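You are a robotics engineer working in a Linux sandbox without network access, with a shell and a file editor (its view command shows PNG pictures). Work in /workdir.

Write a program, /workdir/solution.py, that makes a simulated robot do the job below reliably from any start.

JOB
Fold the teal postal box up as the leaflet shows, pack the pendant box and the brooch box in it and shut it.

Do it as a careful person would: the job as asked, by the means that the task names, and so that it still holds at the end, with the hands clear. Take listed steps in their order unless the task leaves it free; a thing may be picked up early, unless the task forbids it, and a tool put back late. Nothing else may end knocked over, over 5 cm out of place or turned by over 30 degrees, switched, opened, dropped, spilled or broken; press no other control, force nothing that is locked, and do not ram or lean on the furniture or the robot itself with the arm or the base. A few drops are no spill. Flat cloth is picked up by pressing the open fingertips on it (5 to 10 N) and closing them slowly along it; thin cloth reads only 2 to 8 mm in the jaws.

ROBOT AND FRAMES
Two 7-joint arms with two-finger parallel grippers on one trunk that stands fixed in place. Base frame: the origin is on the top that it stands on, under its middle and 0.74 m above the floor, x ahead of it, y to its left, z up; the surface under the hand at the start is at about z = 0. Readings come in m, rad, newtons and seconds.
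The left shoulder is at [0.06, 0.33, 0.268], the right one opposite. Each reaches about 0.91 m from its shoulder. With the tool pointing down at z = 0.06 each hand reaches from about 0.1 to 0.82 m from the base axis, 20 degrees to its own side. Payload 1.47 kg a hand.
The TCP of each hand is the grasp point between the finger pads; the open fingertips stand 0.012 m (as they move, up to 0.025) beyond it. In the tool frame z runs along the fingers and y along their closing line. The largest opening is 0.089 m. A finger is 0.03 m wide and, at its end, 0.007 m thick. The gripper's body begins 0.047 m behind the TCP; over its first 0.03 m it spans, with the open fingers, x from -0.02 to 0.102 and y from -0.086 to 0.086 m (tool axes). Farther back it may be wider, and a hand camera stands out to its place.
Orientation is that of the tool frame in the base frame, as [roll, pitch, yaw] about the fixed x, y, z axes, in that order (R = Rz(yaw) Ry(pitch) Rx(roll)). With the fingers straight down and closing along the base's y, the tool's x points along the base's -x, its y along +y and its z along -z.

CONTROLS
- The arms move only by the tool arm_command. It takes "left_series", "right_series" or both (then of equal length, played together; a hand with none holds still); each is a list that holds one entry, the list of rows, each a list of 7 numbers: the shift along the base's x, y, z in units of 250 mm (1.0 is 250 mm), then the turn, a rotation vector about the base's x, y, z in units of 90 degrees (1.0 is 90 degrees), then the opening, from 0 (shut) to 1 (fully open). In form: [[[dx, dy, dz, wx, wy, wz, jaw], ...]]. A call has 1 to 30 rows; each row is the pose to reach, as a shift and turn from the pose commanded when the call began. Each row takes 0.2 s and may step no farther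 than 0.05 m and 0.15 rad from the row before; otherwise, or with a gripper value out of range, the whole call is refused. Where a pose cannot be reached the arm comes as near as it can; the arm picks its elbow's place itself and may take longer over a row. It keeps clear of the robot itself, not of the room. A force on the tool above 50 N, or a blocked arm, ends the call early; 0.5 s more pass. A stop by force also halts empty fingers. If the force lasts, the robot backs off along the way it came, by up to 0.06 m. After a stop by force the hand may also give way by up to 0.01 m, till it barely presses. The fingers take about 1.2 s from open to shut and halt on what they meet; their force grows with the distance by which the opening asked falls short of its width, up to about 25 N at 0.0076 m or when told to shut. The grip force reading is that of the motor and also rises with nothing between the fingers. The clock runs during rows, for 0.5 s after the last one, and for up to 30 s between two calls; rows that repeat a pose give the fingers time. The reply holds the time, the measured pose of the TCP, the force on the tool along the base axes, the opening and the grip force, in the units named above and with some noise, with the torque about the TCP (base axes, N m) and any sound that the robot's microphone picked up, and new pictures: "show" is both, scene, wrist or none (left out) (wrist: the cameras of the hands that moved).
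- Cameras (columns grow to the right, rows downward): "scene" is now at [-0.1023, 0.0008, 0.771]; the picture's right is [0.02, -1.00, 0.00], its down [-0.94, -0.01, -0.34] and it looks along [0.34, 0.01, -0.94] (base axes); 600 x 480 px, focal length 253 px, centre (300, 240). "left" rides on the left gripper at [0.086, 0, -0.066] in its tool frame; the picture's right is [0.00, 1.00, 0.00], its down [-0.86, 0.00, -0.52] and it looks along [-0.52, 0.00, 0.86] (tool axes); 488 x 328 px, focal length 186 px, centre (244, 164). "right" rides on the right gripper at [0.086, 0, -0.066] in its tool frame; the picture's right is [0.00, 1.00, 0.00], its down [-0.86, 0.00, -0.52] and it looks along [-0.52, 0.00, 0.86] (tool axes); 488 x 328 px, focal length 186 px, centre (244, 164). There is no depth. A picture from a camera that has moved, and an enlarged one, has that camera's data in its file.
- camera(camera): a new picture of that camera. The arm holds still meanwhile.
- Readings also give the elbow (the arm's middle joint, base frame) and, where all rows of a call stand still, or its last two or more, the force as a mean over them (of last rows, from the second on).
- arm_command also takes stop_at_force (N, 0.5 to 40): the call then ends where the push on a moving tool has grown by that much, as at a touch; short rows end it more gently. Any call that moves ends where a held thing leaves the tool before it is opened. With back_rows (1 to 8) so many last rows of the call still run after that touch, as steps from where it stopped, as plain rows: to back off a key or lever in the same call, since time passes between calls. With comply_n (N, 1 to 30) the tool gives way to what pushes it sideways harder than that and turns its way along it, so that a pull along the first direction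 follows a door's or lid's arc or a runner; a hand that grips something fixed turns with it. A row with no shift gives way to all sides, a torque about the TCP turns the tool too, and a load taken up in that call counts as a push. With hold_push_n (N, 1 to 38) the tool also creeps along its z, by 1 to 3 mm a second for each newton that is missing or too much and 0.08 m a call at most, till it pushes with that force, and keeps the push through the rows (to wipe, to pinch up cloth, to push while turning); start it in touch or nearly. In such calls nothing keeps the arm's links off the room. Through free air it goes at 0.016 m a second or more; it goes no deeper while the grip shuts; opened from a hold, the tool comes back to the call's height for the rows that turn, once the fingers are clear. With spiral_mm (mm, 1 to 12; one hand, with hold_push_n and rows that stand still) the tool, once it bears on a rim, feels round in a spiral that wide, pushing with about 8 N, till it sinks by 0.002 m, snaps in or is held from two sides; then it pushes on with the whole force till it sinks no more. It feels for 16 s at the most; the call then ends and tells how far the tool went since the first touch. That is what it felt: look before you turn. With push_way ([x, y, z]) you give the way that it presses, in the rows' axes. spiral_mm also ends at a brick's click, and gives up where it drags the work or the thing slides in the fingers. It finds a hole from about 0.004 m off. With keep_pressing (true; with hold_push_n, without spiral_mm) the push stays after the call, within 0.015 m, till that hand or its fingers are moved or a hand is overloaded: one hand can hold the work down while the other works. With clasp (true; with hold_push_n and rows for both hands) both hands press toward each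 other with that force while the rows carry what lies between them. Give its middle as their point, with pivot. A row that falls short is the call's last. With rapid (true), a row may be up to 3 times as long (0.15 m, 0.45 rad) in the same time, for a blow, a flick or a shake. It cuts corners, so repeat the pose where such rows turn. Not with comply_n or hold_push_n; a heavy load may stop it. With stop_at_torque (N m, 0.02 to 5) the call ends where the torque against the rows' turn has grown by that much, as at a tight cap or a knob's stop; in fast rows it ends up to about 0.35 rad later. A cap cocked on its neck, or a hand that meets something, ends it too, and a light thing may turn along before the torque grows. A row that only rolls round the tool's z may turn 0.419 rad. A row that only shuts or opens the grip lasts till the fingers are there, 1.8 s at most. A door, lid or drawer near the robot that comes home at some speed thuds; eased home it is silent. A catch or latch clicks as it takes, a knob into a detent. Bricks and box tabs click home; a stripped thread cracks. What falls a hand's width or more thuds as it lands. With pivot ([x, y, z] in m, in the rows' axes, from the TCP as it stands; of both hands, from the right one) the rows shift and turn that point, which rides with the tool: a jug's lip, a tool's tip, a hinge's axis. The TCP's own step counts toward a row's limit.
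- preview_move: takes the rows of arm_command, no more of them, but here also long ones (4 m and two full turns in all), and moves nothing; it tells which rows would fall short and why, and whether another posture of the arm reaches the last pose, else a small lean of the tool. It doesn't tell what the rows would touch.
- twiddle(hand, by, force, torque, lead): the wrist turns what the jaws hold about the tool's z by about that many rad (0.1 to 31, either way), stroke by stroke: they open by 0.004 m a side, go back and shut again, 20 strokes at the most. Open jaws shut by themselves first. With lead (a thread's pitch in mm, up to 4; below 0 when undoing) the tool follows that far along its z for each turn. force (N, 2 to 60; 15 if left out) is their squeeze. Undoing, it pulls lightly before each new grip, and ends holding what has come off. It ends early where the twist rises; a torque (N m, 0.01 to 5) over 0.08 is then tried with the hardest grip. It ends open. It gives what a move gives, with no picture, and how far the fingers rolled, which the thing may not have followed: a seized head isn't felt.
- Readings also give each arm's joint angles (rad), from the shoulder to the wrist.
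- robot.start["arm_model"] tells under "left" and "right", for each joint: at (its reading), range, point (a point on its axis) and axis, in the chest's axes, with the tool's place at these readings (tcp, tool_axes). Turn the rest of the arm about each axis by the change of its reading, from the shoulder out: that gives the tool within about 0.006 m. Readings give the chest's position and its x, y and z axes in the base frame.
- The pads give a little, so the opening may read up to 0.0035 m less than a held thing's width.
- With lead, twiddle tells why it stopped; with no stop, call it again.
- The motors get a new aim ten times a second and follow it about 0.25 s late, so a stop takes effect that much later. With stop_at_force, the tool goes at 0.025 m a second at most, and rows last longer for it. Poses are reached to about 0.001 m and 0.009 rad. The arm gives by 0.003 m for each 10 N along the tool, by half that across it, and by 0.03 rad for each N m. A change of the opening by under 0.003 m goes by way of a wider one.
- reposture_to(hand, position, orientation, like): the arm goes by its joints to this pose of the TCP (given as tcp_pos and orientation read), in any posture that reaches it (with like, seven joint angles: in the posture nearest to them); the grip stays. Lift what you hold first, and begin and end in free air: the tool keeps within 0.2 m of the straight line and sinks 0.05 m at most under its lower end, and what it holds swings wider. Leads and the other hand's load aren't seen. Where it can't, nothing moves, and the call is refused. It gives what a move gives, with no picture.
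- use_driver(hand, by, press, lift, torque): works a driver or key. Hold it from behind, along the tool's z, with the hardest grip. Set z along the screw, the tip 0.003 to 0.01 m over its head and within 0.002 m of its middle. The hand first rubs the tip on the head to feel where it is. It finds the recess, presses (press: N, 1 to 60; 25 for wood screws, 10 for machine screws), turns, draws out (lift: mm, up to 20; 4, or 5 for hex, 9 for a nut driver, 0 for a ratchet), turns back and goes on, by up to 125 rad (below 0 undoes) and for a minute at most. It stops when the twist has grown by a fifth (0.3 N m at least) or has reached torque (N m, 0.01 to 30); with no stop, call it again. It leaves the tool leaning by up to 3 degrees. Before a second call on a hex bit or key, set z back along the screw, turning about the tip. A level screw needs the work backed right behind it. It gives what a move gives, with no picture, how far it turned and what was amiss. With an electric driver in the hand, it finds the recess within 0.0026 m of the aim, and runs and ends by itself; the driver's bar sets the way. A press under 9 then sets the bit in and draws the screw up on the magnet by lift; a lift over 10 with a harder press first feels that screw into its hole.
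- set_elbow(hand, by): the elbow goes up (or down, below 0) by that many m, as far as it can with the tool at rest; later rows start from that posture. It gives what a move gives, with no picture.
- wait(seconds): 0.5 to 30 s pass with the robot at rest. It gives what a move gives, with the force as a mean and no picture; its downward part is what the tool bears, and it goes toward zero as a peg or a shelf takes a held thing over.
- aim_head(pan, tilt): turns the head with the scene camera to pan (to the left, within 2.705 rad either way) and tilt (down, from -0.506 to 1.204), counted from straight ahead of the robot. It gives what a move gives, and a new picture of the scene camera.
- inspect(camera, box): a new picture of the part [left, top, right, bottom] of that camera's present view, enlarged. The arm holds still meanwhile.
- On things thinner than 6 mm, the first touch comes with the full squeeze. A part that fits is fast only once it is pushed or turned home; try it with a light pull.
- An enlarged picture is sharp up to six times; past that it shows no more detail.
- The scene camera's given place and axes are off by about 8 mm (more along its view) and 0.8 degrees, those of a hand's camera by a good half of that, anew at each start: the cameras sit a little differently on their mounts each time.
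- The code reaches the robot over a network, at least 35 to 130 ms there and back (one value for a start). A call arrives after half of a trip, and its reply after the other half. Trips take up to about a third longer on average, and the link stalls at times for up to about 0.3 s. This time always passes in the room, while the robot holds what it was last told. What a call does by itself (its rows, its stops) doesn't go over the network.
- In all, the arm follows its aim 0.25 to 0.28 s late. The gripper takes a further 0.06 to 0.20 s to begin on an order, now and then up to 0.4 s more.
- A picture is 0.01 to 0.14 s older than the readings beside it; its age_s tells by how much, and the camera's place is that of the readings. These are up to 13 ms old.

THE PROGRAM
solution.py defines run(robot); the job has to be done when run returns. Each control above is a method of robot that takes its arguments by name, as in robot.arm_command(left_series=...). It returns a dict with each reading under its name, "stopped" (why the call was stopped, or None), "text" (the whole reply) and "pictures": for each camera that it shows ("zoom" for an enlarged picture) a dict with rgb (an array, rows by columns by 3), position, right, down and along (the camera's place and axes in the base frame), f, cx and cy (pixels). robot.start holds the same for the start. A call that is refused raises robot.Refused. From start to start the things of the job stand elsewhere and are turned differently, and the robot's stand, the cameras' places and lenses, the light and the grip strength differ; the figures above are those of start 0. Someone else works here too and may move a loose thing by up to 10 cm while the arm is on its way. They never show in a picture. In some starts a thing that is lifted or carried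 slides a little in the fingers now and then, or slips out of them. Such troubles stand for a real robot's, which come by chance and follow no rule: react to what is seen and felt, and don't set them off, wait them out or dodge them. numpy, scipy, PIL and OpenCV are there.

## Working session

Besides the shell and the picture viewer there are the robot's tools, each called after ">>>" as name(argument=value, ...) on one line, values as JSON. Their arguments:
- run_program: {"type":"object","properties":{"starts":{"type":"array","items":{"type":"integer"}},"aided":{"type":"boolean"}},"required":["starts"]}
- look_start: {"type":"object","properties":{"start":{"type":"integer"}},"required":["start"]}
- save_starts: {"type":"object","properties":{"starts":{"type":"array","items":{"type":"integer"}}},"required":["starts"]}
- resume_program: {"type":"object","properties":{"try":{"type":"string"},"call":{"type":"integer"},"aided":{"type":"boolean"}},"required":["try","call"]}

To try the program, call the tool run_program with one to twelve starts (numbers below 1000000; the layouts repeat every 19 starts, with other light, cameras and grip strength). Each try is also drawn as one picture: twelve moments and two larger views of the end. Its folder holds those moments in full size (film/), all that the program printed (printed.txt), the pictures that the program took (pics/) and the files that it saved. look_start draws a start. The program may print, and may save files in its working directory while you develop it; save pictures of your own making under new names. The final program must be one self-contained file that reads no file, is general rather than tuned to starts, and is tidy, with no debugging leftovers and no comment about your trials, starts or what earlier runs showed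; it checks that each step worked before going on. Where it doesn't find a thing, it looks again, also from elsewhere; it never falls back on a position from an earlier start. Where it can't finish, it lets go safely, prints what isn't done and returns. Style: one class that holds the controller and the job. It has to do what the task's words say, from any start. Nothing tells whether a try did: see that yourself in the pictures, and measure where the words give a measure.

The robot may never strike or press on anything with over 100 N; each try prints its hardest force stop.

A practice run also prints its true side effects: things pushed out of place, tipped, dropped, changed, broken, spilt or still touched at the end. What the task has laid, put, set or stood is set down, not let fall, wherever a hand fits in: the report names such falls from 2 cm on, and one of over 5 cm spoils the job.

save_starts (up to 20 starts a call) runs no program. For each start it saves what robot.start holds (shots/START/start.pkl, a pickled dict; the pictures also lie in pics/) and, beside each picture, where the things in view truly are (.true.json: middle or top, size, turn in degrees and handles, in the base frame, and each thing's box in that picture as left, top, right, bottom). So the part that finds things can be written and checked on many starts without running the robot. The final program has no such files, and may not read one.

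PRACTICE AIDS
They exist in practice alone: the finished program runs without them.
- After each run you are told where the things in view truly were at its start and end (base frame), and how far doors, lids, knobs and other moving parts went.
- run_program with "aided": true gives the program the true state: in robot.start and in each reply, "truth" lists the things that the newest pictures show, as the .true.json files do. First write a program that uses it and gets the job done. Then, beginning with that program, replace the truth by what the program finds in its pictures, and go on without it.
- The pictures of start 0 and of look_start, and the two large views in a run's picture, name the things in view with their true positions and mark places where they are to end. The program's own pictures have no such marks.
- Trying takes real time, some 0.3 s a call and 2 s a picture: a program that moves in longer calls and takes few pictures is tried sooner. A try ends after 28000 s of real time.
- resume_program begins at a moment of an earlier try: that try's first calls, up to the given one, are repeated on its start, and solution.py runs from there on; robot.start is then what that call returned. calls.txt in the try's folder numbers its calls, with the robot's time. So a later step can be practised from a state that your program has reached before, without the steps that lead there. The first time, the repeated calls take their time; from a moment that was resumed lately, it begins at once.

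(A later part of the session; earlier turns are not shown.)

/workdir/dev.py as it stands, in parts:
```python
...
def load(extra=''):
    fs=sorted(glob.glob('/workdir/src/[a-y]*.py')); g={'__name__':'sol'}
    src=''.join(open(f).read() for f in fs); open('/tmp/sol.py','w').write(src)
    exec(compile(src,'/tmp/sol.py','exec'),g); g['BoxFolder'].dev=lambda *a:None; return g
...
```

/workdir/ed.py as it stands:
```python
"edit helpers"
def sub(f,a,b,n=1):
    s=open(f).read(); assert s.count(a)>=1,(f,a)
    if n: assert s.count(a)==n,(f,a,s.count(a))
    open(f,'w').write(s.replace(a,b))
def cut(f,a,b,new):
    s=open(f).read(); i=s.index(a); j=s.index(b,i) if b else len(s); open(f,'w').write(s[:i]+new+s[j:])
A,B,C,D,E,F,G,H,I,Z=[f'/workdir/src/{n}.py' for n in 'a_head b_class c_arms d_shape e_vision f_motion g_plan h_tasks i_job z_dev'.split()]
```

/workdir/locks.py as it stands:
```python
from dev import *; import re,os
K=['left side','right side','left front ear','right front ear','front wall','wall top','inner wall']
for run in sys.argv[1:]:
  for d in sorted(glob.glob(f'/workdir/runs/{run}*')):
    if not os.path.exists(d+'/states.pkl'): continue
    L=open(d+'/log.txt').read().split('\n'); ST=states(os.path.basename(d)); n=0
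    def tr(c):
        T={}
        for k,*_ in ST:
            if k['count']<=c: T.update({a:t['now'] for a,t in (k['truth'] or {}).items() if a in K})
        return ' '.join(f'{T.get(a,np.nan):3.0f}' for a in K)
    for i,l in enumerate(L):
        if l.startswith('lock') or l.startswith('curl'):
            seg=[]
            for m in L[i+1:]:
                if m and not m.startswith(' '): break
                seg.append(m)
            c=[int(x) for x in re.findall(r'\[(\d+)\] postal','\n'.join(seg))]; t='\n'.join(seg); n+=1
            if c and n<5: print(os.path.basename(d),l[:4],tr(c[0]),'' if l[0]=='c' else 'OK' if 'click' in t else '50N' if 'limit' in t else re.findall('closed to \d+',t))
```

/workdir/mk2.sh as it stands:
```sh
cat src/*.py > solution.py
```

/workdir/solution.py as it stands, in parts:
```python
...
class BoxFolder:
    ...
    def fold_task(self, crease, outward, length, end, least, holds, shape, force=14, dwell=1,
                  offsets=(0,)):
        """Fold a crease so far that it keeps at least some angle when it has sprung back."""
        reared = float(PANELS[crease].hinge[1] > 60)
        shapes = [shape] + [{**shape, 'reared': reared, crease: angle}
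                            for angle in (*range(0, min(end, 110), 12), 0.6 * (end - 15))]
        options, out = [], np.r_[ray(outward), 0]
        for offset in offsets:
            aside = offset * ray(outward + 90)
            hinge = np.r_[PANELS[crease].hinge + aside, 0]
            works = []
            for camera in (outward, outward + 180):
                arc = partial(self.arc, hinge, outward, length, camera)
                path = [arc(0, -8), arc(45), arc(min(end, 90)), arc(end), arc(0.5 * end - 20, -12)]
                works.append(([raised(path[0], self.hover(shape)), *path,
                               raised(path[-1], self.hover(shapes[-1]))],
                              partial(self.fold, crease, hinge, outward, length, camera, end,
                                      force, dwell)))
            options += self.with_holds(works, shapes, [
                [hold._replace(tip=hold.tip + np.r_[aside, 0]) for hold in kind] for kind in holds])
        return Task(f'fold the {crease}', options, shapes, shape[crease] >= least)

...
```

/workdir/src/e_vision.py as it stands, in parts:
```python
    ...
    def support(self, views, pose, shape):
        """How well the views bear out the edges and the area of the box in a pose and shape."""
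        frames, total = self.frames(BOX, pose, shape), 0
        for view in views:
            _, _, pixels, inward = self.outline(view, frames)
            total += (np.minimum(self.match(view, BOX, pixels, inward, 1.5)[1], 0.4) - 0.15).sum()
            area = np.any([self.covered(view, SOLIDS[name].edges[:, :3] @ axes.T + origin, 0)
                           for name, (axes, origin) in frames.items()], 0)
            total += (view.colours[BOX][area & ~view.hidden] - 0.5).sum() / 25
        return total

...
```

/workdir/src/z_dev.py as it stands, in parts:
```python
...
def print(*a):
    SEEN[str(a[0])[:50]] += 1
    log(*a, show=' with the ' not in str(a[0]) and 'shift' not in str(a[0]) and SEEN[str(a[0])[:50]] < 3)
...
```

```bash
cd /workdir; export OMP_NUM_THREADS=1; cat > t10.py <<'E'
import pickle,glob,numpy as np,itertools
C=[c for f in sorted(glob.glob('/tmp/fit_*.pkl')) for c in pickle.load(open(f,'rb'))]; print(len(C))
def err(sh,T,rows):
    ks=[k for k in T if len({r[0][k] for r in rows})>1]; e={k:abs(sh[k]-T[k]) for k in ks}
    if 'wall top' in e and 'inner wall' in e: e['inner wall']=abs(sh['wall top']+sh['inner wall']-T['wall top']-T['inner wall']); e['wall top']/=2
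    if T.get('lid',0)>70: e.pop('flap',0)
    return max(e.values(),default=0)
def ev(w,k,prior,show=False):
    bad=0
    for run,c,T,rows in C:
        pre=[np.dot(w,r[1]) for r in rows]; idx=set(np.argsort(pre)[-k:])|({len(rows)-1} if prior else set())
        i=max(idx,key=lambda i:np.dot(w,rows[i][4])+prior*(i==len(rows)-1)); e=err(rows[i][2],T,rows)
        if e>7:
            bad+=1
            if show: print(run,c,round(e),'best',round(min(err(r[2],T,rows) for r in rows)),{k:(round(rows[i][2][k]),round(T[k])) for k in T if len({r[0][k] for r in rows})>1})
    return bad
for k,prior in ((1,0),(2,0),(4,0),(2,3),(4,3),(4,8)):
    print(k,prior,[[ev((m,-(.4-m),a),k,prior) for m in(.25,.15,.05,0)] for a in(0,.01,.04)])
ev((.05,-.35,.01),4,3,True)
E
python t10.py
```

```text
153
1 0 [[24, 22, 25, 28], [24, 23, 22, 23], [25, 23, 23, 24]]
2 0 [[24, 22, 24, 23], [26, 22, 22, 23], [27, 23, 22, 23]]
4 0 [[25, 21, 20, 22], [28, 21, 20, 20], [28, 21, 21, 22]]
2 3 [[23, 22, 22, 21], [26, 22, 21, 22], [27, 23, 22, 22]]
4 3 [[22, 21, 19, 20], [28, 21, 20, 20], [26, 21, 21, 21]]
4 8 [[22, 21, 19, 19], [27, 20, 20, 19], [25, 21, 21, 21]]
064_start5 1574 30 best 30 {'inner wall': (54, 52), 'wall top': (53, 55), 'front wall': (50, 48), 'left front ear': (109, 79), 'right front ear': (76, 80), 'left side': (81, 80), 'right side': (82, 81)}
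064_start6 1113 17 best 10 {'inner wall': (40, 2), 'right front ear': (76, 74), 'left front ear': (76, 75), 'wall top': (58, 92), 'front wall': (11, 10), 'right side': (79, 77), 'left side': (78, 77)}
064_start6 1138 27 best 4 {'inner wall': (51, 7), 'right front ear': (74, 74), 'left front ear': (74, 75), 'wall top': (76, 93), 'front wall': (8, 10), 'left side': (76, 75), 'right side': (77, 76)}
064_start6 1263 75 best 43 {'left front ear': (112, 112), 'right front ear': (73, 112), 'inner wall': (9, 19), 'front wall': (5, 7), 'wall top': (89, 155), 'left side': (75, 74), 'right side': (77, 75)}
064_start6 1289 75 best 43 {'right front ear': (70, 113), 'left front ear': (115, 112), 'inner wall': (12, 19), 'front wall': (4, 7), 'wall top': (87, 155), 'right side': (77, 75), 'left side': (76, 74)}
064_start6 1315 70 best 44 {'left front ear': (116, 112), 'right front ear': (69, 113), 'inner wall': (16, 19), 'front wall': (0, 7), 'wall top': (88, 155), 'left side': (75, 74), 'right side': (76, 75)}
064_start6 1362 18 best 18 {'inner wall': (12, 10), 'left front ear': (93, 75), 'right front ear': (76, 74), 'wall top': (94, 93), 'front wall': (11, 10), 'left side': (75, 74), 'right side': (79, 77)}
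067_start2 356 86 best 23 {'wall top': (85, 82), 'front wall': (85, 68), 'inner wall': (95, 10), 'right front ear': (90, 86), 'left front ear': (90, 86), 'right side': (105, 84), 'left side': (92, 84)}
067_start2 362 84 best 16 {'wall top': (83, 82), 'front wall': (90, 31), 'inner wall': (93, 10), 'right front ear': (90, 77), 'left front ear': (90, 77), 'right side': (93, 73), 'left side': (96, 81)}
067_start2 369 87 best 15 {'wall top': (85, 82), 'front wall': (95, 30), 'inner wall': (95, 10), 'right front ear': (91, 77), 'left front ear': (90, 77), 'right side': (89, 73), 'left side': (87, 81)}
067_start2 376 87 best 21 {'wall top': (85, 82), 'front wall': (105, 30), 'inner wall': (95, 10), 'right front ear': (93, 77), 'left front ear': (91, 77), 'right side': (93, 73), 'left side': (98, 81)}
067_start2 476 17 best 9 {'inner wall': (-5, 4), 'wall top': (43, 51), 'front wall': (61, 51), 'right front ear': (75, 76), 'left front ear': (82, 80), 'left side': (82, 81), 'right side': (75, 73)}
067_start2 498 19 best 7 {'inner wall': (-5, 4), 'wall top': (41, 51), 'front wall': (63, 51), 'right front ear': (77, 76), 'left front ear': (82, 80), 'right side': (75, 73), 'left side': (82, 81)}
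067_start2 522 12 best 4 {'inner wall': (8, 4), 'wall top': (39, 51), 'front wall': (63, 51), 'right front ear': (76, 76), 'left front ear': (80, 80), 'right side': (75, 73), 'left side': (84, 81)}
067_start2 544 13 best 5 {'inner wall': (10, 4), 'wall top': (36, 51), 'front wall': (64, 51), 'right front ear': (76, 76), 'left front ear': (80, 80), 'right side': (75, 73), 'left side': (84, 81)}
067_start2 567 20 best 8 {'inner wall': (-6, 5), 'wall top': (41, 51), 'front wall': (63, 51), 'right front ear': (76, 76), 'left front ear': (79, 80), 'left side': (84, 81), 'right side': (74, 73)}
067_start2 591 7 best 4 {'inner wall': (7, 4), 'wall top': (52, 51), 'front wall': (44, 51), 'right front ear': (76, 76), 'left front ear': (80, 80), 'left side': (84, 81), 'right side': (75, 73)}
067_start2 636 14 best 3 {'inner wall': (6, 5), 'wall top': (35, 51), 'front wall': (65, 51), 'right front ear': (76, 76), 'left front ear': (80, 80), 'right side': (75, 73), 'left side': (84, 81)}
067_start9 348 15 best 3 {'inner wall': (-8, 3), 'wall top': (32, 34), 'front wall': (73, 58), 'right front ear': (84, 86), 'left front ear': (88, 85), 'right side': (76, 75), 'left side': (75, 75)}
067_start9 374 22 best 1 {'inner wall': (-10, 5), 'wall top': (33, 40), 'front wall': (68, 55), 'right front ear': (86, 86), 'left front ear': (86, 86), 'right side': (81, 81), 'left side': (83, 81)}
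```

```bash
cd /workdir; export OMP_NUM_THREADS=1; python - <<'E'
from ed import *
sub(E,"1.5)[1], 0.4) - 0.15).sum()","1.5)[1], 0.4) - 0.35).sum()")
sub(E,"- 0.5).sum() / 25","- 0.5).sum() / 100")
E
(python t5.py 1 2 4 5 > /tmp/a.txt 2>&1 & python t5.py 11 13 14 17 > /tmp/b.txt 2>&1; wait); cat /tmp/a.txt /tmp/b.txt | cut -c1-260; sh mk2.sh
```

```text
== 1 [224.5  26.8  85.3]TT items [array([300., 500., -45.]), array([150., 550.,  90.])]      !! -8.139817386873524 joint right [ 0.1 -0.6  0.8  2.8  0.5  0.9  2.1] [ 243.4 -108.6  100. ] fold the left side 9
      !! -8.139817386873569 joint right [ 0.1 -0.6  0.8  2.8  0.5  0.9 -1. ] [ 243.4 -108.6  100. ] fold the left side 9
      !! -7.901448909215988 joint left [ 0.7 -0.7  0.   2.9  0.   0.9  2.2] [235.5 159.7 100. ] fold the right side 4
      !! -7.903055974149672 joint left [ 0.7 -0.7  0.   2.9  0.   0.9 -0.9] [235.5 159.7 100. ] fold the right side 35
 > [274. 177. 175.] > [299. 227. 155.]TT   DONE 297 41s
== 2 [137.4 -10.2 272.7]TT items [array([350., 400., -90.]), array([ 250., -500.,   45.])] > [112.  15. 283.]~      !! -6.107467573685218 joint right [ 1.1 -0.7  0.   2.9  0.   0.9  2.4] [ 171.3 -111.6  100. ] fold the right side 22
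 > [239. -87. 352.]      !! -10.274787490392287 joint left [ 1.5  0.  -0.   2.3  0.   0.8  1.3] [103.2 -98.1 100. ] fold the left side 21
      !! -9.653017803855798 joint right [ 1.4 -0.7 -0.1  3.  -0.   0.9  1.6] [103.2 -98.1 100. ] fold the left side 21
 > [ 264. -212.  382.] > [ 289. -237.  372.] > [ 264. -237.  382.]TT   DONE 336 102s
== 4 [194.1 -12.4  80.9]TT items [array([250., 500., 180.]), array([300., 400.,   0.])]      !! -1 joint right [ 2.6 -0.2 -1.5  3.   0.3 -0.3  2.5] [193.1 -18.6   9.1] fold the right side 24
      !! -7.742469256342163 joint left [ 0.9 -0.6  0.   2.9  0.   0.8  2.3] [215.2 119.3 100. ] fold the right side 21
      !! -8.395154319027872 joint left [ 0.1 -0.7  0.8  2.8  0.6  0.9  1.8] [244.9 114.5 100. ] fold the right side 4
 > [ 244. -162.   11.]      !! -10.698343250033435 joint left [ 1.5  0.2 -0.   2.1  0.   0.8 -1.5] [ 107.4 -158.1  100. ] fold the left side 22
      !! -10.698641284318642 joint left [ 1.5  0.2 -0.   2.1  0.   0.8  1.7] [ 107.4 -158.1  100. ] fold the left side 21
 > [169. 138.  91.] > [169. -87. -19.]xTTT > [269. -62. -69.]   DONE 348 69s
== 5 [143.6  94.9 -79.2]TT items [array([ 600., -350.,    0.]), array([ 450., -400.,   90.])] > [144.  45. -79.]~      !! -6.704135057560909 joint right [ 1.1 -0.6  0.   2.9  0.   0.8  2.5] [168.7 -80.8 100. ] fold the right side 22
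      !! -8.151513020227394 joint right [ 0.3 -0.6  0.8  2.8  0.5  0.9  2. ] [198.1 -75.1 100. ] fold the right side 22
 > [ 269.  -25. -179.]      !! -9.087404354616355 joint left [ 0.8  0.3  0.   2.  -0.   0.9 -2.3] [402.4 -52.8 100. ] fold the left side 18
      !! -8.812176098524303 joint right [ 0.7  0.1  0.   2.3 -0.   0.8 -2.5] [402.4 -52.8 100. ] fold the left side 18
 > [ 294.   25. -179.]      !! -1 joint left [ 1.2 -0.5 -0.1  3.   0.4  0.3 -0.9] [206.2  51.6  70.3] set the body down 22
TT   DONE 310 77s
== 11 [270.5 164.2 -13.7]TT items [array([250., 550., 135.]), array([ 300., -400.,  180.])]      !! -10.788727658315942 joint right [ 1.4  0.2 -0.   2.1  0.   0.8  1.7] [133.8 166.5 100. ] fold the left side 22
      !! -10.7886667984158 joint right [ 1.4  0.2 -0.   2.1  0.   0.8 -1.5] [133.8 166.5 100. ] fold the left side 21
 > [220.  89.   6.]      !! -9.800920588474025 joint left [ 0.6 -0.2  0.   2.6  0.   0.8  0.8] [353.  103.9 100. ] fold the right side 4
      !! -9.027515396421446 joint right [ 1.   0.3  0.   2.  -0.   0.9  0.9] [353.  103.9 100. ] fold the right side 4
 > [195. 164. 106.] > [ 145. -186.  -44.]TxTT > [270. -36. -64.]   DONE 356 109s
== 13 [172.9  -9.5 117.4]TT items [array([300., 500.,  45.]), array([ 300., -450.,  -90.])]      !! -9.857078994829779 joint right [ 0.8 -0.6  0.   2.9  0.   0.8  1.9] [ 234.2 -127.9  100. ] fold the left side 9
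      !! -9.0779638894355 joint right [ 0.1 -0.6  0.8  2.8  0.5  0.9  1.5] [ 260.8 -114.1  100. ] fold the left side 4
 > [273.  41. 177.]      !! -9.818650716054952 joint left [ 1.3 -0.6 -0.   2.9 -0.   0.8  1.2] [141.   76.6 100. ] fold the right side 22
      !! -10.084552427954637 joint right [ 1.4 -0.  -0.   2.4 -0.   0.8  1.4] [141.   76.6 100. ] fold the right side 22
 > [ 273. -234.   17.]TT   DONE 299 48s
== 14 [244.  266.9 207.3]TT items [array([750., 250.,  45.]), array([ 650.,  450., -135.])]      !! -8.55489849336861 joint left [ 0.1 -0.4  0.   2.7  0.   0.8  0.6] [376.3 301.5 100. ] fold the left side 4
 > [419. 292. 117.]      !! -9.650396104622269 joint left [-0.3 -0.4  0.   2.8  0.   0.8  1.8] [357.8 410.4 100. ] fold the right side 4
      !! -9.650471384088263 joint left [-0.3 -0.4  0.   2.8  0.   0.8 -1.4] [357.8 410.4 100. ] fold the right side 4
 > [469. 292. 107.]TT > [369. 167. 117.]   DONE 292 60s
== 17 [240.6  84.2  86.7]xTTT items [array([300., 600.,  90.]), array([150., 550.,  90.])]      !! -5.238928056990153 joint right [ 0.2 -0.4  0.8  2.7  0.4  0.8  2.3] [233. -49. 100.] fold the left side 9
      !! -4.609782637578844 joint right [ 0.2 -0.3  0.8  2.6  0.3  0.8 -0.8] [264.1 -30.9 100. ] fold the left side 9
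      !! -9.93422013665016 joint left [ 0.4 -0.7  0.   2.9  0.   0.9  2. ] [278.2 215.6 100. ] fold the right side 4
      !! -9.934171357777796 joint left [ 0.4 -0.7  0.   2.9  0.   0.9 -1.2] [278.2 215.6 100. ] fold the right side 4
 > [266. 209. 157.]TxTT   DONE 315 46s
```

```bash
cd /workdir; python - <<'E'
from ed import *
sub(H,'''                            for angle in (*range(0, min(end, 110), 12), 0.6 * (end - 15))]''','''                            for angle in (*range(0, min(end, 110), 12), 0.6 * (end - 15) + dwell / 4)]''')
E
sh mk2.sh
```

```text
(no output)
```

>>> run_program(starts=[2,9,10,11], aided=true)

```text
start 2: the program ran to its end; ended at 1664 s after 836 calls; force stops 8, the hardest at 65 N; side effects: none; picture: runs/070_start2/film.png
truly, at the start (base frame, m): teal postal box middle [0.146, 0.003, 0.002], turned -87.0 degrees; pendant box middle [0.139, 0.24, 0.009], turned -75.0 degrees; teal postal box inside top [0.147, 0.003, 0.003], turned -87.0 degrees; brooch box middle [0.175, -0.277, 0.009], turned 39.0 degrees; postal box leaflet middle [0.547, -0.034, 0.133], turned -76.0 degrees; teal postal box left lid wing middle [0.311, 0.11, 0.002], turned to 0.0 degrees (shut 90.0, open 0.0); teal postal box lid flap middle [0.391, 0.015, 0.002], turned to 0.0 degrees (shut 90.0, open 0.0); teal postal box right lid wing middle [0.321, -0.087, 0.002], turned to 0.0 degrees (shut 90.0, open 0.0); teal postal box lid middle [0.314, 0.012, 0.002], turned to -0.0 degrees (shut 90.0, open 0.0); teal postal box left back ear middle [0.226, 0.116, 0.002], turned to 0.0 degrees (shut 90.0, open 0.0); teal postal box right back ear middle [0.237, -0.101, 0.002], turned to 0.0 degrees (shut 90.0, open 0.0); teal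 postal box back wall middle [0.232, 0.007, 0.002], turned to -0.0 degrees (shut 90.0, open 0.0); teal postal box left side middle [0.14, 0.112, 0.002], turned to 0.0 degrees (shut 90.0, open 0.0); teal postal box right side middle [0.151, -0.106, 0.002], turned to 0.0 degrees (shut 90.0, open 0.0)
truly, at the end (base frame, m): teal postal box middle [0.309, -0.198, 0.002], turned 22.0 degrees; teal postal box inside top [0.308, -0.197, 0.003], turned 22.0 degrees; teal postal box wall top middle [0.332, -0.255, 0.047], turned to 82.7 degrees (shut 90.0, open 0.0); teal postal box lid middle [0.306, -0.192, 0.043], turned to 95.8 degrees (shut 90.0, open 0.0); teal postal box inner wall middle [0.331, -0.251, 0.025], turned to 96.3 degrees (shut 90.0, open 0.0); teal postal box front wall middle [0.334, -0.258, 0.024], turned to 89.4 degrees (shut 90.0, open 0.0); teal postal box lid flap middle [0.329, -0.247, 0.022], turned to 83.8 degrees (shut 90.0, open 0.0); teal postal box left side middle [0.229, -0.231, 0.024], turned to 89.8 degrees (shut 90.0, open 0.0); teal postal box right side middle [0.388, -0.165, 0.024], turned to 91.7 degrees (shut 90.0, open 0.0); teal postal box back wall middle [0.284, -0.138, 0.024], turned to 87.4 degrees (shut 90.0, open 0.0); postal box leaflet middle [0.547, -0.034, 0.133], turned -76.0 degrees
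truly, parts that move: teal postal box left lid wing turns from 90 (shut) to 0 (open) degrees: 0 at the start, 0 to 165.4 on the way, 90.5 at the end; teal postal box lid flap turns from 90 (shut) to 0 (open) degrees: 0 at the start, 0 to 94.8 on the way, 83.8 at the end; teal postal box right lid wing turns from 90 (shut) to 0 (open) degrees: 0 at the start, 0 to 171.9 on the way, 95 at the end; teal postal box lid turns from 90 (shut) to 0 (open) degrees: -0 at the start, -0.3 to 96 on the way, 95.8 at the end; teal postal box left back ear turns from 90 (shut) to 0 (open) degrees: 0 at the start, -2.9 to 166.1 on the way, 89.4 at the end; teal postal box right back ear turns from 90 (shut) to 0 (open) degrees: 0 at the start, -9.7 to 168.8 on the way, 89.5 at the end; teal postal box back wall turns from 90 (shut) to 0 (open) degrees: -0 at the start, -0.3 to 90.6 on the way, 87.4 at the end; teal postal box left side turns from 90 (shut) to 0 (open) degrees: 0 at the start, 0 to 135.9 on the way, 89.8 at the end
   STOP 113 stopped in row 16 (right hand): the force on the tool passed its limit [-1.0, 2.0, 5.2] [-0.2, -1.5, -1.3]
  setback: the right hand was stopped: stopped in row 16 (right hand): the force on the tool passed its limit at 50 N (the readings are from after the stop); the commanded pose is now the measured one
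   STOP 283 stopped in row 5 (right hand): the force on the tool passed its limit  [-0.7, -0.2, 1.0] [-6.5, 3.1, 29.0]
  setback: the right hand was stopped: stopped in row 5 (right hand): the force on the tool passed its limit at 65 N (the readings are from after the stop); the commanded pose is now the measured one
  setback: the fingers closed to 33 mm, not to 10 mm
  setback: the fingers closed to 24 mm, not to 3 mm
   STOP 733 stopped in row 4 (right hand): the force on the tool passed its limit  [0.0, -0.2, 0.2] [1.9, 1.7, 2.9]
   STOP 747 stopped in row 1 (right hand): the force on the tool passed its limit  [0.2, 1.0, 0.3] [-1.5, -0.7, 6.8]
   STOP 761 stopped in row 1 (right hand): the force on the tool passed its limit  [-0.2, 0.0, -0.9] [2.0, -0.4, 2.4]
   STOP 774 stopped in row 4 (right hand): the force on the tool passed its limit  [-0.3, -0.5, 0.4] [1.5, 0.2, 4.1]
  setback: the fingers closed to 25 mm, not to 3 mm
  setback: the fingers closed to 26 mm, not to 3 mm
   STOP 814 stopped in row 1 (right hand): the force on the tool passed its limit  [0.0, 1.5, -0.7] [2.0, 0.5, 6.0]
   STOP 827 stopped in row 4 (right hand): the force on the tool passed its limit  [0.1, 0.2, -0.4] [-0.5, -0.7, 0.4]
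Not done: could not shut the lid.

start 9: the program ran to its end; ended at 1340 s after 658 calls; force stops 0; side effects: none; picture: runs/070_start9/film.png
truly, at the start (base frame, m): teal postal box middle [0.099, 0.164, 0.002], turned -114.0 degrees; pendant box middle [0.216, 0.43, 0.009], turned -101.0 degrees; teal postal box inside top [0.101, 0.163, 0.003], turned -114.0 degrees; brooch box middle [0.092, -0.136, 0.009], turned 133.0 degrees; postal box leaflet middle [0.5, 0.141, 0.133], turned -83.0 degrees; teal postal box lid flap middle [0.323, 0.064, 0.002], turned to 0.0 degrees (shut 90.0, open 0.0); teal postal box lid middle [0.253, 0.095, 0.002], turned to -0.0 degrees (shut 90.0, open 0.0); teal postal box right lid wing middle [0.215, 0.004, 0.002], turned to 0.0 degrees (shut 90.0, open 0.0); teal postal box left lid wing middle [0.295, 0.184, 0.002], turned to 0.0 degrees (shut 90.0, open 0.0); teal postal box back wall middle [0.178, 0.128, 0.002], turned to -0.0 degrees (shut 90.0, open 0.0); teal postal box right back ear middle [0.133, 0.029, 0.002], turned to 0.0 degrees (shut 90.0, open 0.0); teal postal box left back ear middle [0.222, 0.228, 0.002], turned to 0.0 degrees (shut 90.0, open 0.0); teal postal box right side middle [0.055, 0.064, 0.002], turned to 0.0 degrees (shut 90.0, open 0.0); teal postal box left side middle [0.144, 0.263, 0.002], turned to 0.0 degrees (shut 90.0, open 0.0)
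truly, at the end (base frame, m): teal postal box inside top [0.31, -0.153, 0.003], turned -114.0 degrees; teal postal box lid middle [0.314, -0.155, 0.043], turned to 95.7 degrees (shut 90.0, open 0.0); teal postal box right side middle [0.273, -0.231, 0.024], turned to 89.8 degrees (shut 90.0, open 0.0); teal postal box back wall middle [0.368, -0.178, 0.024], turned to 87.4 degrees (shut 90.0, open 0.0); postal box leaflet middle [0.5, 0.141, 0.133], turned -83.0 degrees; teal postal box wall top middle [0.252, -0.127, 0.047], turned to 82.9 degrees (shut 90.0, open 0.0); teal postal box inner wall middle [0.255, -0.129, 0.025], turned to 96.8 degrees (shut 90.0, open 0.0); teal postal box front wall middle [0.249, -0.126, 0.024], turned to 89.4 degrees (shut 90.0, open 0.0); teal postal box left lid wing middle [0.345, -0.08, 0.027], turned to 95.6 degrees (shut 90.0, open 0.0); teal postal box left side middle [0.343, -0.073, 0.024], turned to 89.8 degrees (shut 90.0, open 0.0)
truly, parts that move: teal postal box lid flap turns from 90 (shut) to 0 (open) degrees: 0 at the start, 0 to 88.1 on the way, 83 at the end; teal postal box lid turns from 90 (shut) to 0 (open) degrees: -0 at the start, -0.3 to 95.8 on the way, 95.7 at the end; teal postal box right lid wing turns from 90 (shut) to 0 (open) degrees: 0 at the start, 0 to 168.7 on the way, 93.3 at the end; teal postal box left lid wing turns from 90 (shut) to 0 (open) degrees: 0 at the start, 0 to 171.2 on the way, 95.6 at the end; teal postal box back wall turns from 90 (shut) to 0 (open) degrees: -0 at the start, -0.3 to 90.6 on the way, 87.4 at the end; teal postal box right back ear turns from 90 (shut) to 0 (open) degrees: 0 at the start, -4.9 to 168.8 on the way, 89.5 at the end; teal postal box left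 back ear turns from 90 (shut) to 0 (open) degrees: 0 at the start, -5.4 to 166.3 on the way, 89.4 at the end; teal postal box right side turns from 90 (shut) to 0 (open) degrees: 0 at the start, 0 to 136.8 on the way, 89.8 at the end
The postal box is folded, packed and shut.

start 10: the program ran to its end; ended at 1277 s after 666 calls; force stops 1, the hardest at 57 N; side effects: none; picture: runs/070_start10/film.png
truly, at the start (base frame, m): teal postal box middle [0.179, -0.018, 0.002], turned 76.0 degrees; pendant box middle [0.135, -0.214, 0.009], turned -114.0 degrees; teal postal box inside top [0.177, -0.017, 0.003], turned 76.0 degrees; brooch box middle [0.196, 0.263, 0.009], turned 97.0 degrees; teal postal box right front ear middle [0.291, 0.067, 0.002], turned to -0.0 degrees (shut 90.0, open 0.0); teal postal box right side middle [0.204, 0.088, 0.002], turned to 0.0 degrees (shut 90.0, open 0.0); teal postal box inner wall middle [0.313, -0.05, 0.002], turned to -0.0 degrees (shut 90.0, open 0.0); teal postal box wall top middle [0.288, -0.044, 0.002], turned to -0.0 degrees (shut 90.0, open 0.0); teal postal box front wall middle [0.263, -0.038, 0.002], turned to -0.0 degrees (shut 90.0, open 0.0); teal postal box left front ear middle [0.24, -0.145, 0.002], turned to -0.0 degrees (shut 90.0, open 0.0); teal postal box right back ear middle [0.121, 0.108, 0.002], turned to 0.0 degrees (shut 90.0, open 0.0); teal postal box left side middle [0.153, -0.124, 0.002], turned to 0.0 degrees (shut 90.0, open 0.0); teal postal box back wall middle [0.094, 0.003, 0.002], turned to -0.0 degrees (shut 90.0, open 0.0); teal postal box left back ear middle [0.069, -0.103, 0.002], turned to 0.0 degrees (shut 90.0, open 0.0)
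truly, at the end (base frame, m): teal postal box middle [0.247, 0.249, 0.002], turned 156.0 degrees; teal postal box inside top [0.246, 0.247, 0.003], turned 156.0 degrees; teal postal box wall top middle [0.272, 0.305, 0.047], turned to 82.8 degrees (shut 90.0, open 0.0); teal postal box lid middle [0.244, 0.242, 0.044], turned to 94.7 degrees (shut 90.0, open 0.0); teal postal box inner wall middle [0.27, 0.301, 0.025], turned to 96.3 degrees (shut 90.0, open 0.0); teal postal box front wall middle [0.273, 0.308, 0.024], turned to 89.4 degrees (shut 90.0, open 0.0); teal postal box left side middle [0.326, 0.214, 0.024], turned to 89.7 degrees (shut 90.0, open 0.0); teal postal box back wall middle [0.221, 0.189, 0.024], turned to 87.3 degrees (shut 90.0, open 0.0); teal postal box right lid wing middle [0.171, 0.277, 0.028], turned to 94.2 degrees (shut 90.0, open 0.0); teal postal box right side middle [0.168, 0.284, 0.024], turned to 89.6 degrees (shut 90.0, open 0.0)
truly, parts that move: teal postal box right front ear turns from 90 (shut) to 0 (open) degrees: -0 at the start, -8.8 to 142.8 on the way, 89.6 at the end; teal postal box right side turns from 90 (shut) to 0 (open) degrees: 0 at the start, 0 to 138.7 on the way, 89.6 at the end; teal postal box inner wall turns from 90 (shut) to 0 (open) degrees: -0 at the start, -0 to 108.3 on the way, 96.3 at the end; teal postal box wall top turns from 90 (shut) to 0 (open) degrees: -0 at the start, -0 to 98.3 on the way, 82.8 at the end; teal postal box front wall turns from 90 (shut) to 0 (open) degrees: -0 at the start, -0 to 91.5 on the way, 89.4 at the end; teal postal box left front ear turns from 90 (shut) to 0 (open) degrees: -0 at the start, -5.3 to 141.5 on the way, 89.6 at the end; teal postal box right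 back ear turns from 90 (shut) to 0 (open) degrees: 0 at the start, -8.8 to 166.4 on the way, 89.5 at the end; teal postal box left side turns from 90 (shut) to 0 (open) degrees: 0 at the start, 0 to 137 on the way, 89.7 at the end
   STOP 332 stopped in row 3 (right hand): the force on the tool passed its limit  [-1.6, 1.2, 5.1] [5.0, -4.2, 6.0]
  setback: the right hand was stopped: stopped in row 3 (right hand): the force on the tool passed its limit at 57 N (the readings are from after the stop); the commanded pose is now the measured one
The postal box is folded, packed and shut.

start 11: the program ran to its end; ended at 1445 s after 789 calls; force stops 0; side effects: none; picture: runs/070_start11/film.png
truly, at the start (base frame, m): teal postal box middle [0.256, 0.156, 0.002], turned -14.0 degrees; pendant box middle [0.187, -0.265, 0.009], turned 161.0 degrees; teal postal box inside top [0.257, 0.158, 0.003], turned -14.0 degrees; brooch box middle [0.012, 0.202, 0.009], turned 109.0 degrees; teal postal box lid flap middle [0.318, 0.394, 0.002], turned to 0.0 degrees (shut 90.0, open 0.0); teal postal box right lid wing middle [0.395, 0.297, 0.002], turned to 0.0 degrees (shut 90.0, open 0.0); teal postal box right front ear middle [0.34, 0.043, 0.002], turned to -0.0 degrees (shut 90.0, open 0.0); teal postal box lid middle [0.298, 0.319, 0.002], turned to -0.0 degrees (shut 90.0, open 0.0); teal postal box right side middle [0.362, 0.129, 0.002], turned to -0.0 degrees (shut 90.0, open 0.0); teal postal box right back ear middle [0.383, 0.213, 0.002], turned to 0.0 degrees (shut 90.0, open 0.0); teal postal box left lid wing middle [0.204, 0.346, 0.002], turned to 0.0 degrees (shut 90.0, open 0.0); teal postal box back wall middle [0.278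, 0.24, 0.002], turned to -0.0 degrees (shut 90.0, open 0.0); teal postal box wall top middle [0.228, 0.047, 0.002], turned to -0.0 degrees (shut 90.0, open 0.0); teal postal box front wall middle [0.235, 0.072, 0.002], turned to -0.0 degrees (shut 90.0, open 0.0); teal postal box inner wall middle [0.222, 0.022, 0.002], turned to -0.0 degrees (shut 90.0, open 0.0); teal postal box left back ear middle [0.172, 0.267, 0.002], turned to 0.0 degrees (shut 90.0, open 0.0)
truly, at the end (base frame, m): teal postal box inside top [0.285, -0.049, 0.003], turned -74.0 degrees; teal postal box right side middle [0.308, -0.132, 0.024], turned to 91.7 degrees (shut 90.0, open 0.0); teal postal box wall top middle [0.225, -0.067, 0.047], turned to 82.7 degrees (shut 90.0, open 0.0); teal postal box lid middle [0.29, -0.048, 0.043], turned to 95.8 degrees (shut 90.0, open 0.0); teal postal box inner wall middle [0.229, -0.066, 0.025], turned to 96.4 degrees (shut 90.0, open 0.0); teal postal box front wall middle [0.222, -0.068, 0.024], turned to 89.4 degrees (shut 90.0, open 0.0); teal postal box lid flap middle [0.233, -0.065, 0.022], turned to 83.8 degrees (shut 90.0, open 0.0); teal postal box back wall middle [0.346, -0.031, 0.024], turned to 87.4 degrees (shut 90.0, open 0.0); teal postal box left side middle [0.259, 0.033, 0.024], turned to 89.8 degrees (shut 90.0, open 0.0)
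truly, parts that move: teal postal box lid flap turns from 90 (shut) to 0 (open) degrees: 0 at the start, 0 to 99.1 on the way, 83.8 at the end; teal postal box right lid wing turns from 90 (shut) to 0 (open) degrees: 0 at the start, 0 to 170.6 on the way, 95 at the end; teal postal box right front ear turns from 90 (shut) to 0 (open) degrees: -0 at the start, -4.5 to 142.3 on the way, 89.6 at the end; teal postal box lid turns from 90 (shut) to 0 (open) degrees: -0 at the start, -0.2 to 95.8 on the way, 95.8 at the end; teal postal box right side turns from 90 (shut) to 0 (open) degrees: -0 at the start, -0 to 136.6 on the way, 91.7 at the end; teal postal box right back ear turns from 90 (shut) to 0 (open) degrees: 0 at the start, -4.5 to 168 on the way, 89.4 at the end; teal postal box left lid wing turns from 90 (shut) to 0 (open) degrees: 0 at the start, 0 to 170.5 on the way, 94.6 at the end; teal postal box back wall turns from 90 (shut) to 0 (open) degrees: -0 at the start, -0.2 to 90.6 on the way, 87.4 at the end
  setback: the fingers closed to 28 mm, not to 3 mm
  setback: the fingers closed to 30 mm, not to 3 mm
  setback: the fingers closed to 29 mm, not to 3 mm
  setback: the fingers closed to 30 mm, not to 3 mm
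  setback: the fingers closed to 28 mm, not to 3 mm
Not done: could not shut the lid.
```

```bash
cd /workdir; cut -c1-170 runs/070_start2/log.txt | grep -v "pendant q\|brooch  q" | sed -n 1,125p
```

```text
   [1] postal  q0.92 137,-10,-87 err 12.7 -9.0 -0.3
   LEAFLET 2 [547. -34. -76.] est err [  8.3 -10.9] -0.7
   [37] calibra q0.87 146,4,-87 err -0.3 0.7 -0.1
   shift from [146.   4. -87.] to [121.   4. -77.]
   [82] postal  q0.88 147,3,-87 err -0.4 1.2 -0.1
   STOP 86 stopped in row 4 (right hand): the held thing left the tool; the comma [-1.1, -0.2, 0.7] [0.5, -0.6, 1.6]
   [92] postal  q0.87 110,18,-80 err -0.5 1.2 -0.3
fold the right side with the right hand
   [101] postal  q0.83 110,18,-80 err -0.7 1.1 -0.2
   STOP 113 stopped in row 16 (right hand): the force on the tool passed its limit [-1.0, 2.0, 5.2] [-0.2, -1.5, -1.3]
   [119] postal  q0.83 109,18,-81 err -0.9 1.5 0.5 rs=34(32)
  setback: the right hand was stopped: stopped in row 16 (right hand): the force on the tool passed its limit at 50 N (the readings are from after the stop); the commande
fold the right side with the right hand
   [124] postal  q0.89 109,18,-81 err -0.9 1.6 0.5
      peek rs=139 rbe=-10 rfe=-10
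   [142] postal  q0.82 108,19,-81 err -0.9 1.6 0.4 rs=86(83)
   shift from [108.  19. -81.] to [ 258.  -56. -191.]
   [150] postal  q0.79 108,18,-81 err -0.8 0.7 0.3
   [159] postal  q0.85 260,-55,-191 err -0.7 -0.5 0.4
fold the left side with the left hand
   [173] postal  q0.81 261,-54,-191 err -1.6 -0.9 0.4
      peek ls=136
   [197] postal  q0.38 342,-84,153 tilt17 err -79.9 20.6 -18.7 ls=106(81) rs=43(83)
   [204] postal  q0.76 294,-77,-202 err -0.6 -1.5 -0.2 ls=83(80) rs=86(83)
fold the left back ear with the right hand
   [210] postal  q0.72 292,-77,-202 err 1.2 -1.0 0.1
   [222] postal  q0.70 293,-79,-202 err 0.5 -0.2 -0.0 lbe=89
fold the right front ear with the left hand
   [227] postal  q0.70 295,-79,-202 err -0.7 -0.4 -0.1
   [239] postal  q0.67 295,-79,-202 err -1.1 -0.6 -0.2 rfe=76(73)
fold the right back ear with the left hand
   [245] postal  q0.69 295,-78,-202 err -0.8 -0.9 -0.2 rs=79
   [258] postal  q0.70 296,-78,-202 err -0.3 -1.2 -0.2 rbe=90
   shift from [ 296.  -78. -202.] to [ 321. -203. -152.]
   [265] postal  q0.70 296,-78,-202 err -0.7 -1.3 -0.1
   [274] postal  q0.75 325,-202,-152 err -2.2 0.2 -0.3
fold the left front ear with the left hand
   [280] postal  q0.71 325,-202,-153 err -1.9 0.1 -0.6
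   STOP 283 stopped in row 5 (right hand): the force on the tool passed its limit  [-0.7, -0.2, 1.0] [-6.5, 3.1, 29.0]
   [289] postal  q0.72 325,-202,-153 err -1.9 0.3 -0.7
  setback: the right hand was stopped: stopped in row 5 (right hand): the force on the tool passed its limit at 65 N (the readings are from after the stop); the commanded
fold the left front ear with the left hand
   [294] postal  q0.71 325,-202,-153 err -1.9 0.2 -0.7
   [308] postal  q0.69 326,-202,-152 err -1.0 0.4 -0.5 lfe=74
curl the front wall with the left hand
   [314] postal  q0.66 326,-201,-152 err -1.6 -0.5 -0.2
   [338] postal  q0.61 323,-200,208 err -2.9 1.1 -0.4 fw=46(31) wt=23(43)
lock the front wall with the left hand
   [344] postal  q0.55 321,-200,208 err -2.1 -0.1 -0.3 fw=31 wt=45(43) ls=76(74)
   [352] postal  q0.61 322,-201,208 err -2.4 1.0 -0.1
   [363] postal  q0.62 334,-222,208 err -1.3 0.0 -0.2 fw=50 iw=15(11) lfe=80
  setback: the fingers closed to 33 mm, not to 10 mm
lock the front wall with the left hand
   [369] postal  q0.59 334,-221,208 err -1.8 -1.1 -0.1 ls=83(81) rs=85(83)
   [378] postal  q0.62 335,-221,208 err -2.3 -1.0 -0.1 wt=39(46) rbe=84(89)
   ! 387 heard: click, click
   [392] postal  q0.78 334,-223,208 err -0.9 0.5 0.3 fw=89 wt=87(81) iw=95(98) ls=90 lfe=90 rfe=90
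fold the back wall with the left hand
   [398] postal  q0.82 333,-224,208 err 0.1 1.3 0.4 wt=91(81) rs=92(89) rbe=93(89)
      peek bw=84
   [422] postal  q0.82 333,-223,208 err 0.1 1.3 0.4 wt=88(81) bw=35
fold the flap with the right hand
   [428] postal  q0.76 332,-222,209 err 0.3 -0.3 0.6 rs=96(89)
      peek fl=95
   [453] postal  q0.88 333,-222,208 tilt34 err -1.1 -1.4 0.2 fl=55(51) rs=90 reared
   shift from [ 333. -222.  208.] to [ 283. -222.   28.]
   [461] postal  q0.70 335,-224,208 tilt34 err -1.4 0.8 0.3 wt=91(81) reared
   [471] postal  q0.77 286,-224,388 tilt35 err 1.4 -0.3 0.2 wt=91(81) rfe=84? reared
fold the left wing with the right hand
   [480] postal  q0.73 287,-223,388 tilt35 err 2.7 0.3 0.2 wt=91(81) lfe=97? rfe=90? reared
   STOP 493 stopped in row 6 (right hand): the held thing left the tool; the comma [0.8, -1.4, 3.6] [-1.1, -1.7, -0.1]
      peek lw=165
   [506] postal  q0.78 300,-218,385 tilt35 err 3.6 -1.0 0.4 lfe=89? lw=95(92) reared
fold the right wing with the left hand
   [512] postal  q0.74 296,-218,385 tilt35 err 0.4 0.7 -0.1 reared
      peek rw=172
   [534] postal  q0.73 297,-218,385 tilt35 err 0.6 0.1 0.0 rw=100(97) reared
set the body down with the right hand
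   [539] postal  q0.76 296,-219,385 tilt35 err -0.6 -0.5 -0.2 wt=90(81) lw=100(92) reared
   [548] postal  q0.59 298,-221,25 err 0.8 -2.0 -0.2
pack the pendant box with the left hand
   [554] postal  q0.62 298,-221,25 err 1.1 -1.3 -0.3
   [576] postal  q0.58 297,-220,25 err 0.8 -0.4 -0.3
pack the brooch box with the left hand
   [581] postal  q0.66 296,-221,25 err 0.1 -0.9 -0.4 lw=99(92)
   [601] postal  q0.57 296,-222,24 err -1.1 -1.2 -0.8 lw=102(92)
shut the lid with the left hand
   [608] postal  q0.64 295,-219,24 err -0.1 1.0 -0.7 rbe=86(88)
      peek fl=84 lid=95 lw=90 bw=87
   [630] postal  q0.82 295,-217,25 err 0.1 1.4 0.6 bw=89 lid=91(95) fl=63(84) rfe=82?
shut the lid with the left hand
   [635] postal  q0.83 295,-217,24
      peek fl=84
   [656] postal  q0.82 296,-215,24 err 0.3 1.6 0.3 fl=62(84)
shut the lid with the left hand
   [661] postal  q0.82 295,-215,24 err -0.0 1.4 0.2 ls=96(90)
      peek fl=84
   [682] postal  q0.85 295,-212,24 err 0.1 1.5 -0.2 wt=92(82) fl=61(84)
shut the lid with the left hand
   [690] postal  q0.83 295,-212,24 err -0.3 1.5 -0.3 wt=92(82) fl=61(84) rw=94
      peek wt=82 fl=84
   [711] postal  q0.86 295,-210,24 err 0.2 1.5 -0.3 wt=93(83) fl=62(84)
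   shift from [ 295. -210.   24.] to [ 320. -210.   14.]
   [718] postal  q0.67 296,-212,24 err 0.5 -0.6 -0.4 wt=91(83) fl=67(84)
   [725] postal  q0.74 302,-208,24 err 0.2 -0.6 -0.3 wt=91(82) fl=66(84)
  setback: the fingers closed to 24 mm, not to 3 mm
   shift from [ 302. -208.   24.] to [ 327. -208.   14.]
   [731] postal  q0.67 302,-208,24 err 0.3 -0.5 -0.2 wt=91(82) fl=67(84)
   STOP 733 stopped in row 4 (right hand): the force on the tool passed its limit  [0.0, -0.2, 0.2] [1.9, 1.7, 2.9]
   [738] postal  q0.71 303,-206,23 err 0.4 -0.5 0.1 wt=91(82) fl=67(84)
  setback: the right hand was stopped: stopped in row 4 (right hand): the force on the tool passed its limit at 51 N (the readings are from after the stop); the commanded
   shift from [ 303. -206.   23.] to [ 303. -181.   13.]
   [744] postal  q0.68 303,-206,23 err 0.5 -0.4 0.0 wt=91(82) fl=67(84)
   STOP 747 stopped in row 1 (right hand): the force on the tool passed its limit  [0.2, 1.0, 0.3] [-1.5, -0.7, 6.8]
   [752] postal  q0.69 304,-205,23 err 0.0 -0.5 -0.1 wt=91(83) fl=66(84)
  setback: the right hand was stopped: stopped in row 1 (right hand): the force on the tool passed its limit at 52 N (the readings are from after the stop); the commanded
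   shift from [ 304. -205.   23.] to [ 329. -205.   13.]
   [758] postal  q0.68 304,-205,23 err 0.3 -0.5 -0.1 wt=91(83) fl=67(84)
   STOP 761 stopped in row 1 (right hand): the force on the tool passed its limit  [-0.2, 0.0, -0.9] [2.0, -0.4, 2.4]
   [766] postal  q0.70 303,-205,23 err 0.7 -0.5 -0.3 wt=91(83) fl=66(84)
  setback: the right hand was stopped: stopped in row 1 (right hand): the force on the tool passed its limit at 52 N (the readings are from after the stop); the commanded
   shift from [ 303. -205.   23.] to [ 303. -180.   13.]
   [772] postal  q0.66 303,-205,23 err 0.5 -0.6 -0.3 wt=91(83) fl=67(84)
   STOP 774 stopped in row 4 (right hand): the force on the tool passed its limit  [-0.3, -0.5, 0.4] [1.5, 0.2, 4.1]
   [779] postal  q0.71 302,-205,23 err 0.4 -0.5 -0.4 wt=91(83) fl=66(84)
```

```bash
cd /workdir; grep -A14 -m1 "^shut" runs/070_start11/log.txt | cut -c1-170; grep -B8 -A12 "STOP 332" runs/070_start10/log.txt | cut -c1-170; grep -h -A4 "side with" runs/070_start{9,10,11}/log.txt | grep "s=" | cut -c1-120; python locks.py 070
```

```text
shut the lid with the right hand
   [589] postal  q0.67 255,-42,-73 err -0.4 0.0 0.4 fl=53 lw=104(96)
      peek fl=85 lid=95 bw=87
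   [612] postal  q0.83 257,-42,-73 err -0.5 0.1 -0.2 bw=89 lid=91(95) fl=58(85)
shut the lid with the right hand
   [617] postal  q0.81 257,-42,-73 err -0.5 0.3 -0.1 ls=96(90) rw=95
      peek fl=84
   [637] postal  q0.82 258,-43,-73 err -0.0 0.1 0.6 fl=58(84)
shut the lid with the right hand
   [642] postal  q0.77 258,-43,-73 err -0.1 -0.3 0.5 rw=102(95)
      peek fl=84
   [663] postal  q0.83 260,-44,-74 err -0.5 0.2 0.3 fl=58(84)
   shift from [260. -44. -74.] to [260.   6. -74.]
   [671] postal  q0.80 260,-43,-74 err -0.9 1.0 0.2 wt=90(83) fl=70(84) rw=91(95)
   STOP 674 stopped in row 3 (right hand): the held thing left the tool; the comma [0.5, -0.9, 0.7] [-0.9, -0.4, 2.3]
   [259] postal  q0.68 170,81,77 err -0.1 -0.2 -0.4
   [271] postal  q0.74 170,80,77 err 0.1 -0.2 -0.3 lfe=76(74)
curl the front wall with the left hand
   [282] postal  q0.70 171,80,77 err -0.1 -0.4 -0.4
   [305] postal  q0.69 172,76,76 err -0.3 0.1 0.2 fw=29 wt=47(44) rs=78(76)
lock the front wall with the right hand
   [320] postal  q0.73 172,76,76 err -0.1 0.5 0.4
   [329] postal  q0.75 171,76,76 err -0.2 1.5 0.3
   STOP 332 stopped in row 3 (right hand): the force on the tool passed its limit  [-1.6, 1.2, 5.1] [5.0, -4.2, 6.0]
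   STOP 334 stopped in row 4 (left hand): the held thing left the tool; the comman [-0.1, 0.2, 1.0] [0.0, 1.3, 2.1]
   [340] postal  q0.65 167,76,76 err 0.2 1.0 0.3 wt=40(47) iw=20(3) rs=85(83)
  setback: the right hand was stopped: stopped in row 3 (right hand): the force on the tool passed its limit at 57 N (the readings are from after the stop); the commanded
lock the front wall with the right hand
   [345] postal  q0.69 168,76,76 err 0.2 0.5 0.4 fw=38 wt=40(47) iw=17(3)
   [353] postal  q0.68 168,76,76 err -0.1 0.7 0.4 wt=40(47) iw=18(3)
   STOP 356 stopped in row 6 (right hand): the held thing left the tool; the comma [-0.9, 7.7, 28.3] [3.0, -0.6, 1.6]
   ! 364 heard: click, click
   [369] postal  q0.62 169,75,76 err -0.2 0.7 0.2 fw=89 wt=85(82) iw=95(97) ls=90 lfe=90 rfe=81(90)
   [370] pendant q1.00 303,-405,90 err 2.4 -3.5 1.2
   shift from [169.  75.  76.] to [244. 225. 146.]
   [377] postal  q0.66 169,75,76 err -0.2 0.9 0.1 wt=91(82) rfe=79(90)
      peek ls=137
   [139] postal  q0.85 134,60,246 err 0.6 -1.3 -0.4 ls=83
      peek rs=137
   [183] postal  q0.78 253,-68,176 err 1.0 0.9 -0.2 rs=84(81)
      peek rs=139 rbe=-9 rfe=-9
   [108] postal  q0.81 179,-19,76 err -0.1 -0.3 0.5 rs=83
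      peek ls=136
   [154] postal  q0.75 250,-169,6 err 0.3 0.3 0.4 ls=79(81)
      peek ls=137
      peek ls=137
   [90] postal  q0.77 252,158,-15 err -0.2 -0.6 0.3 ls=81
      peek rs=137
   [141] postal  q0.74 204,62,-5 err -0.5 -0.8 0.4 rs=81
070_start10 curl  80  83  74  74   0  -0  -0 
070_start10 lock  75  76  73  74  28  44   1 50N
070_start10 lock  82  83  77  78  40  47   3 OK
070_start11 curl  79  82  74  74   0  -0  -0 
070_start11 lock  75  75  74  74  31  44   1 OK
070_start2 curl  79  78  74  73   0   1   1 
070_start2 lock  74  74  74  73  31  43   1 ['closed to 33']
070_start2 lock  81  83  79  81  49  46  11 OK
070_start9 curl  78  77  73  75   0  -0  -0 
070_start9 lock  75  76  73  75  31  54   1 OK/workdir/locks.py:19: SyntaxWarning: invalid escape sequence '\d'
  if c and n<5: print(os.path.basename(d),l[:4],tr(c[0]),'' if l[0]=='c' else 'OK' if 'click' in t else '50N' if 'limit' in t else re.findall('closed to \d+',t))
```

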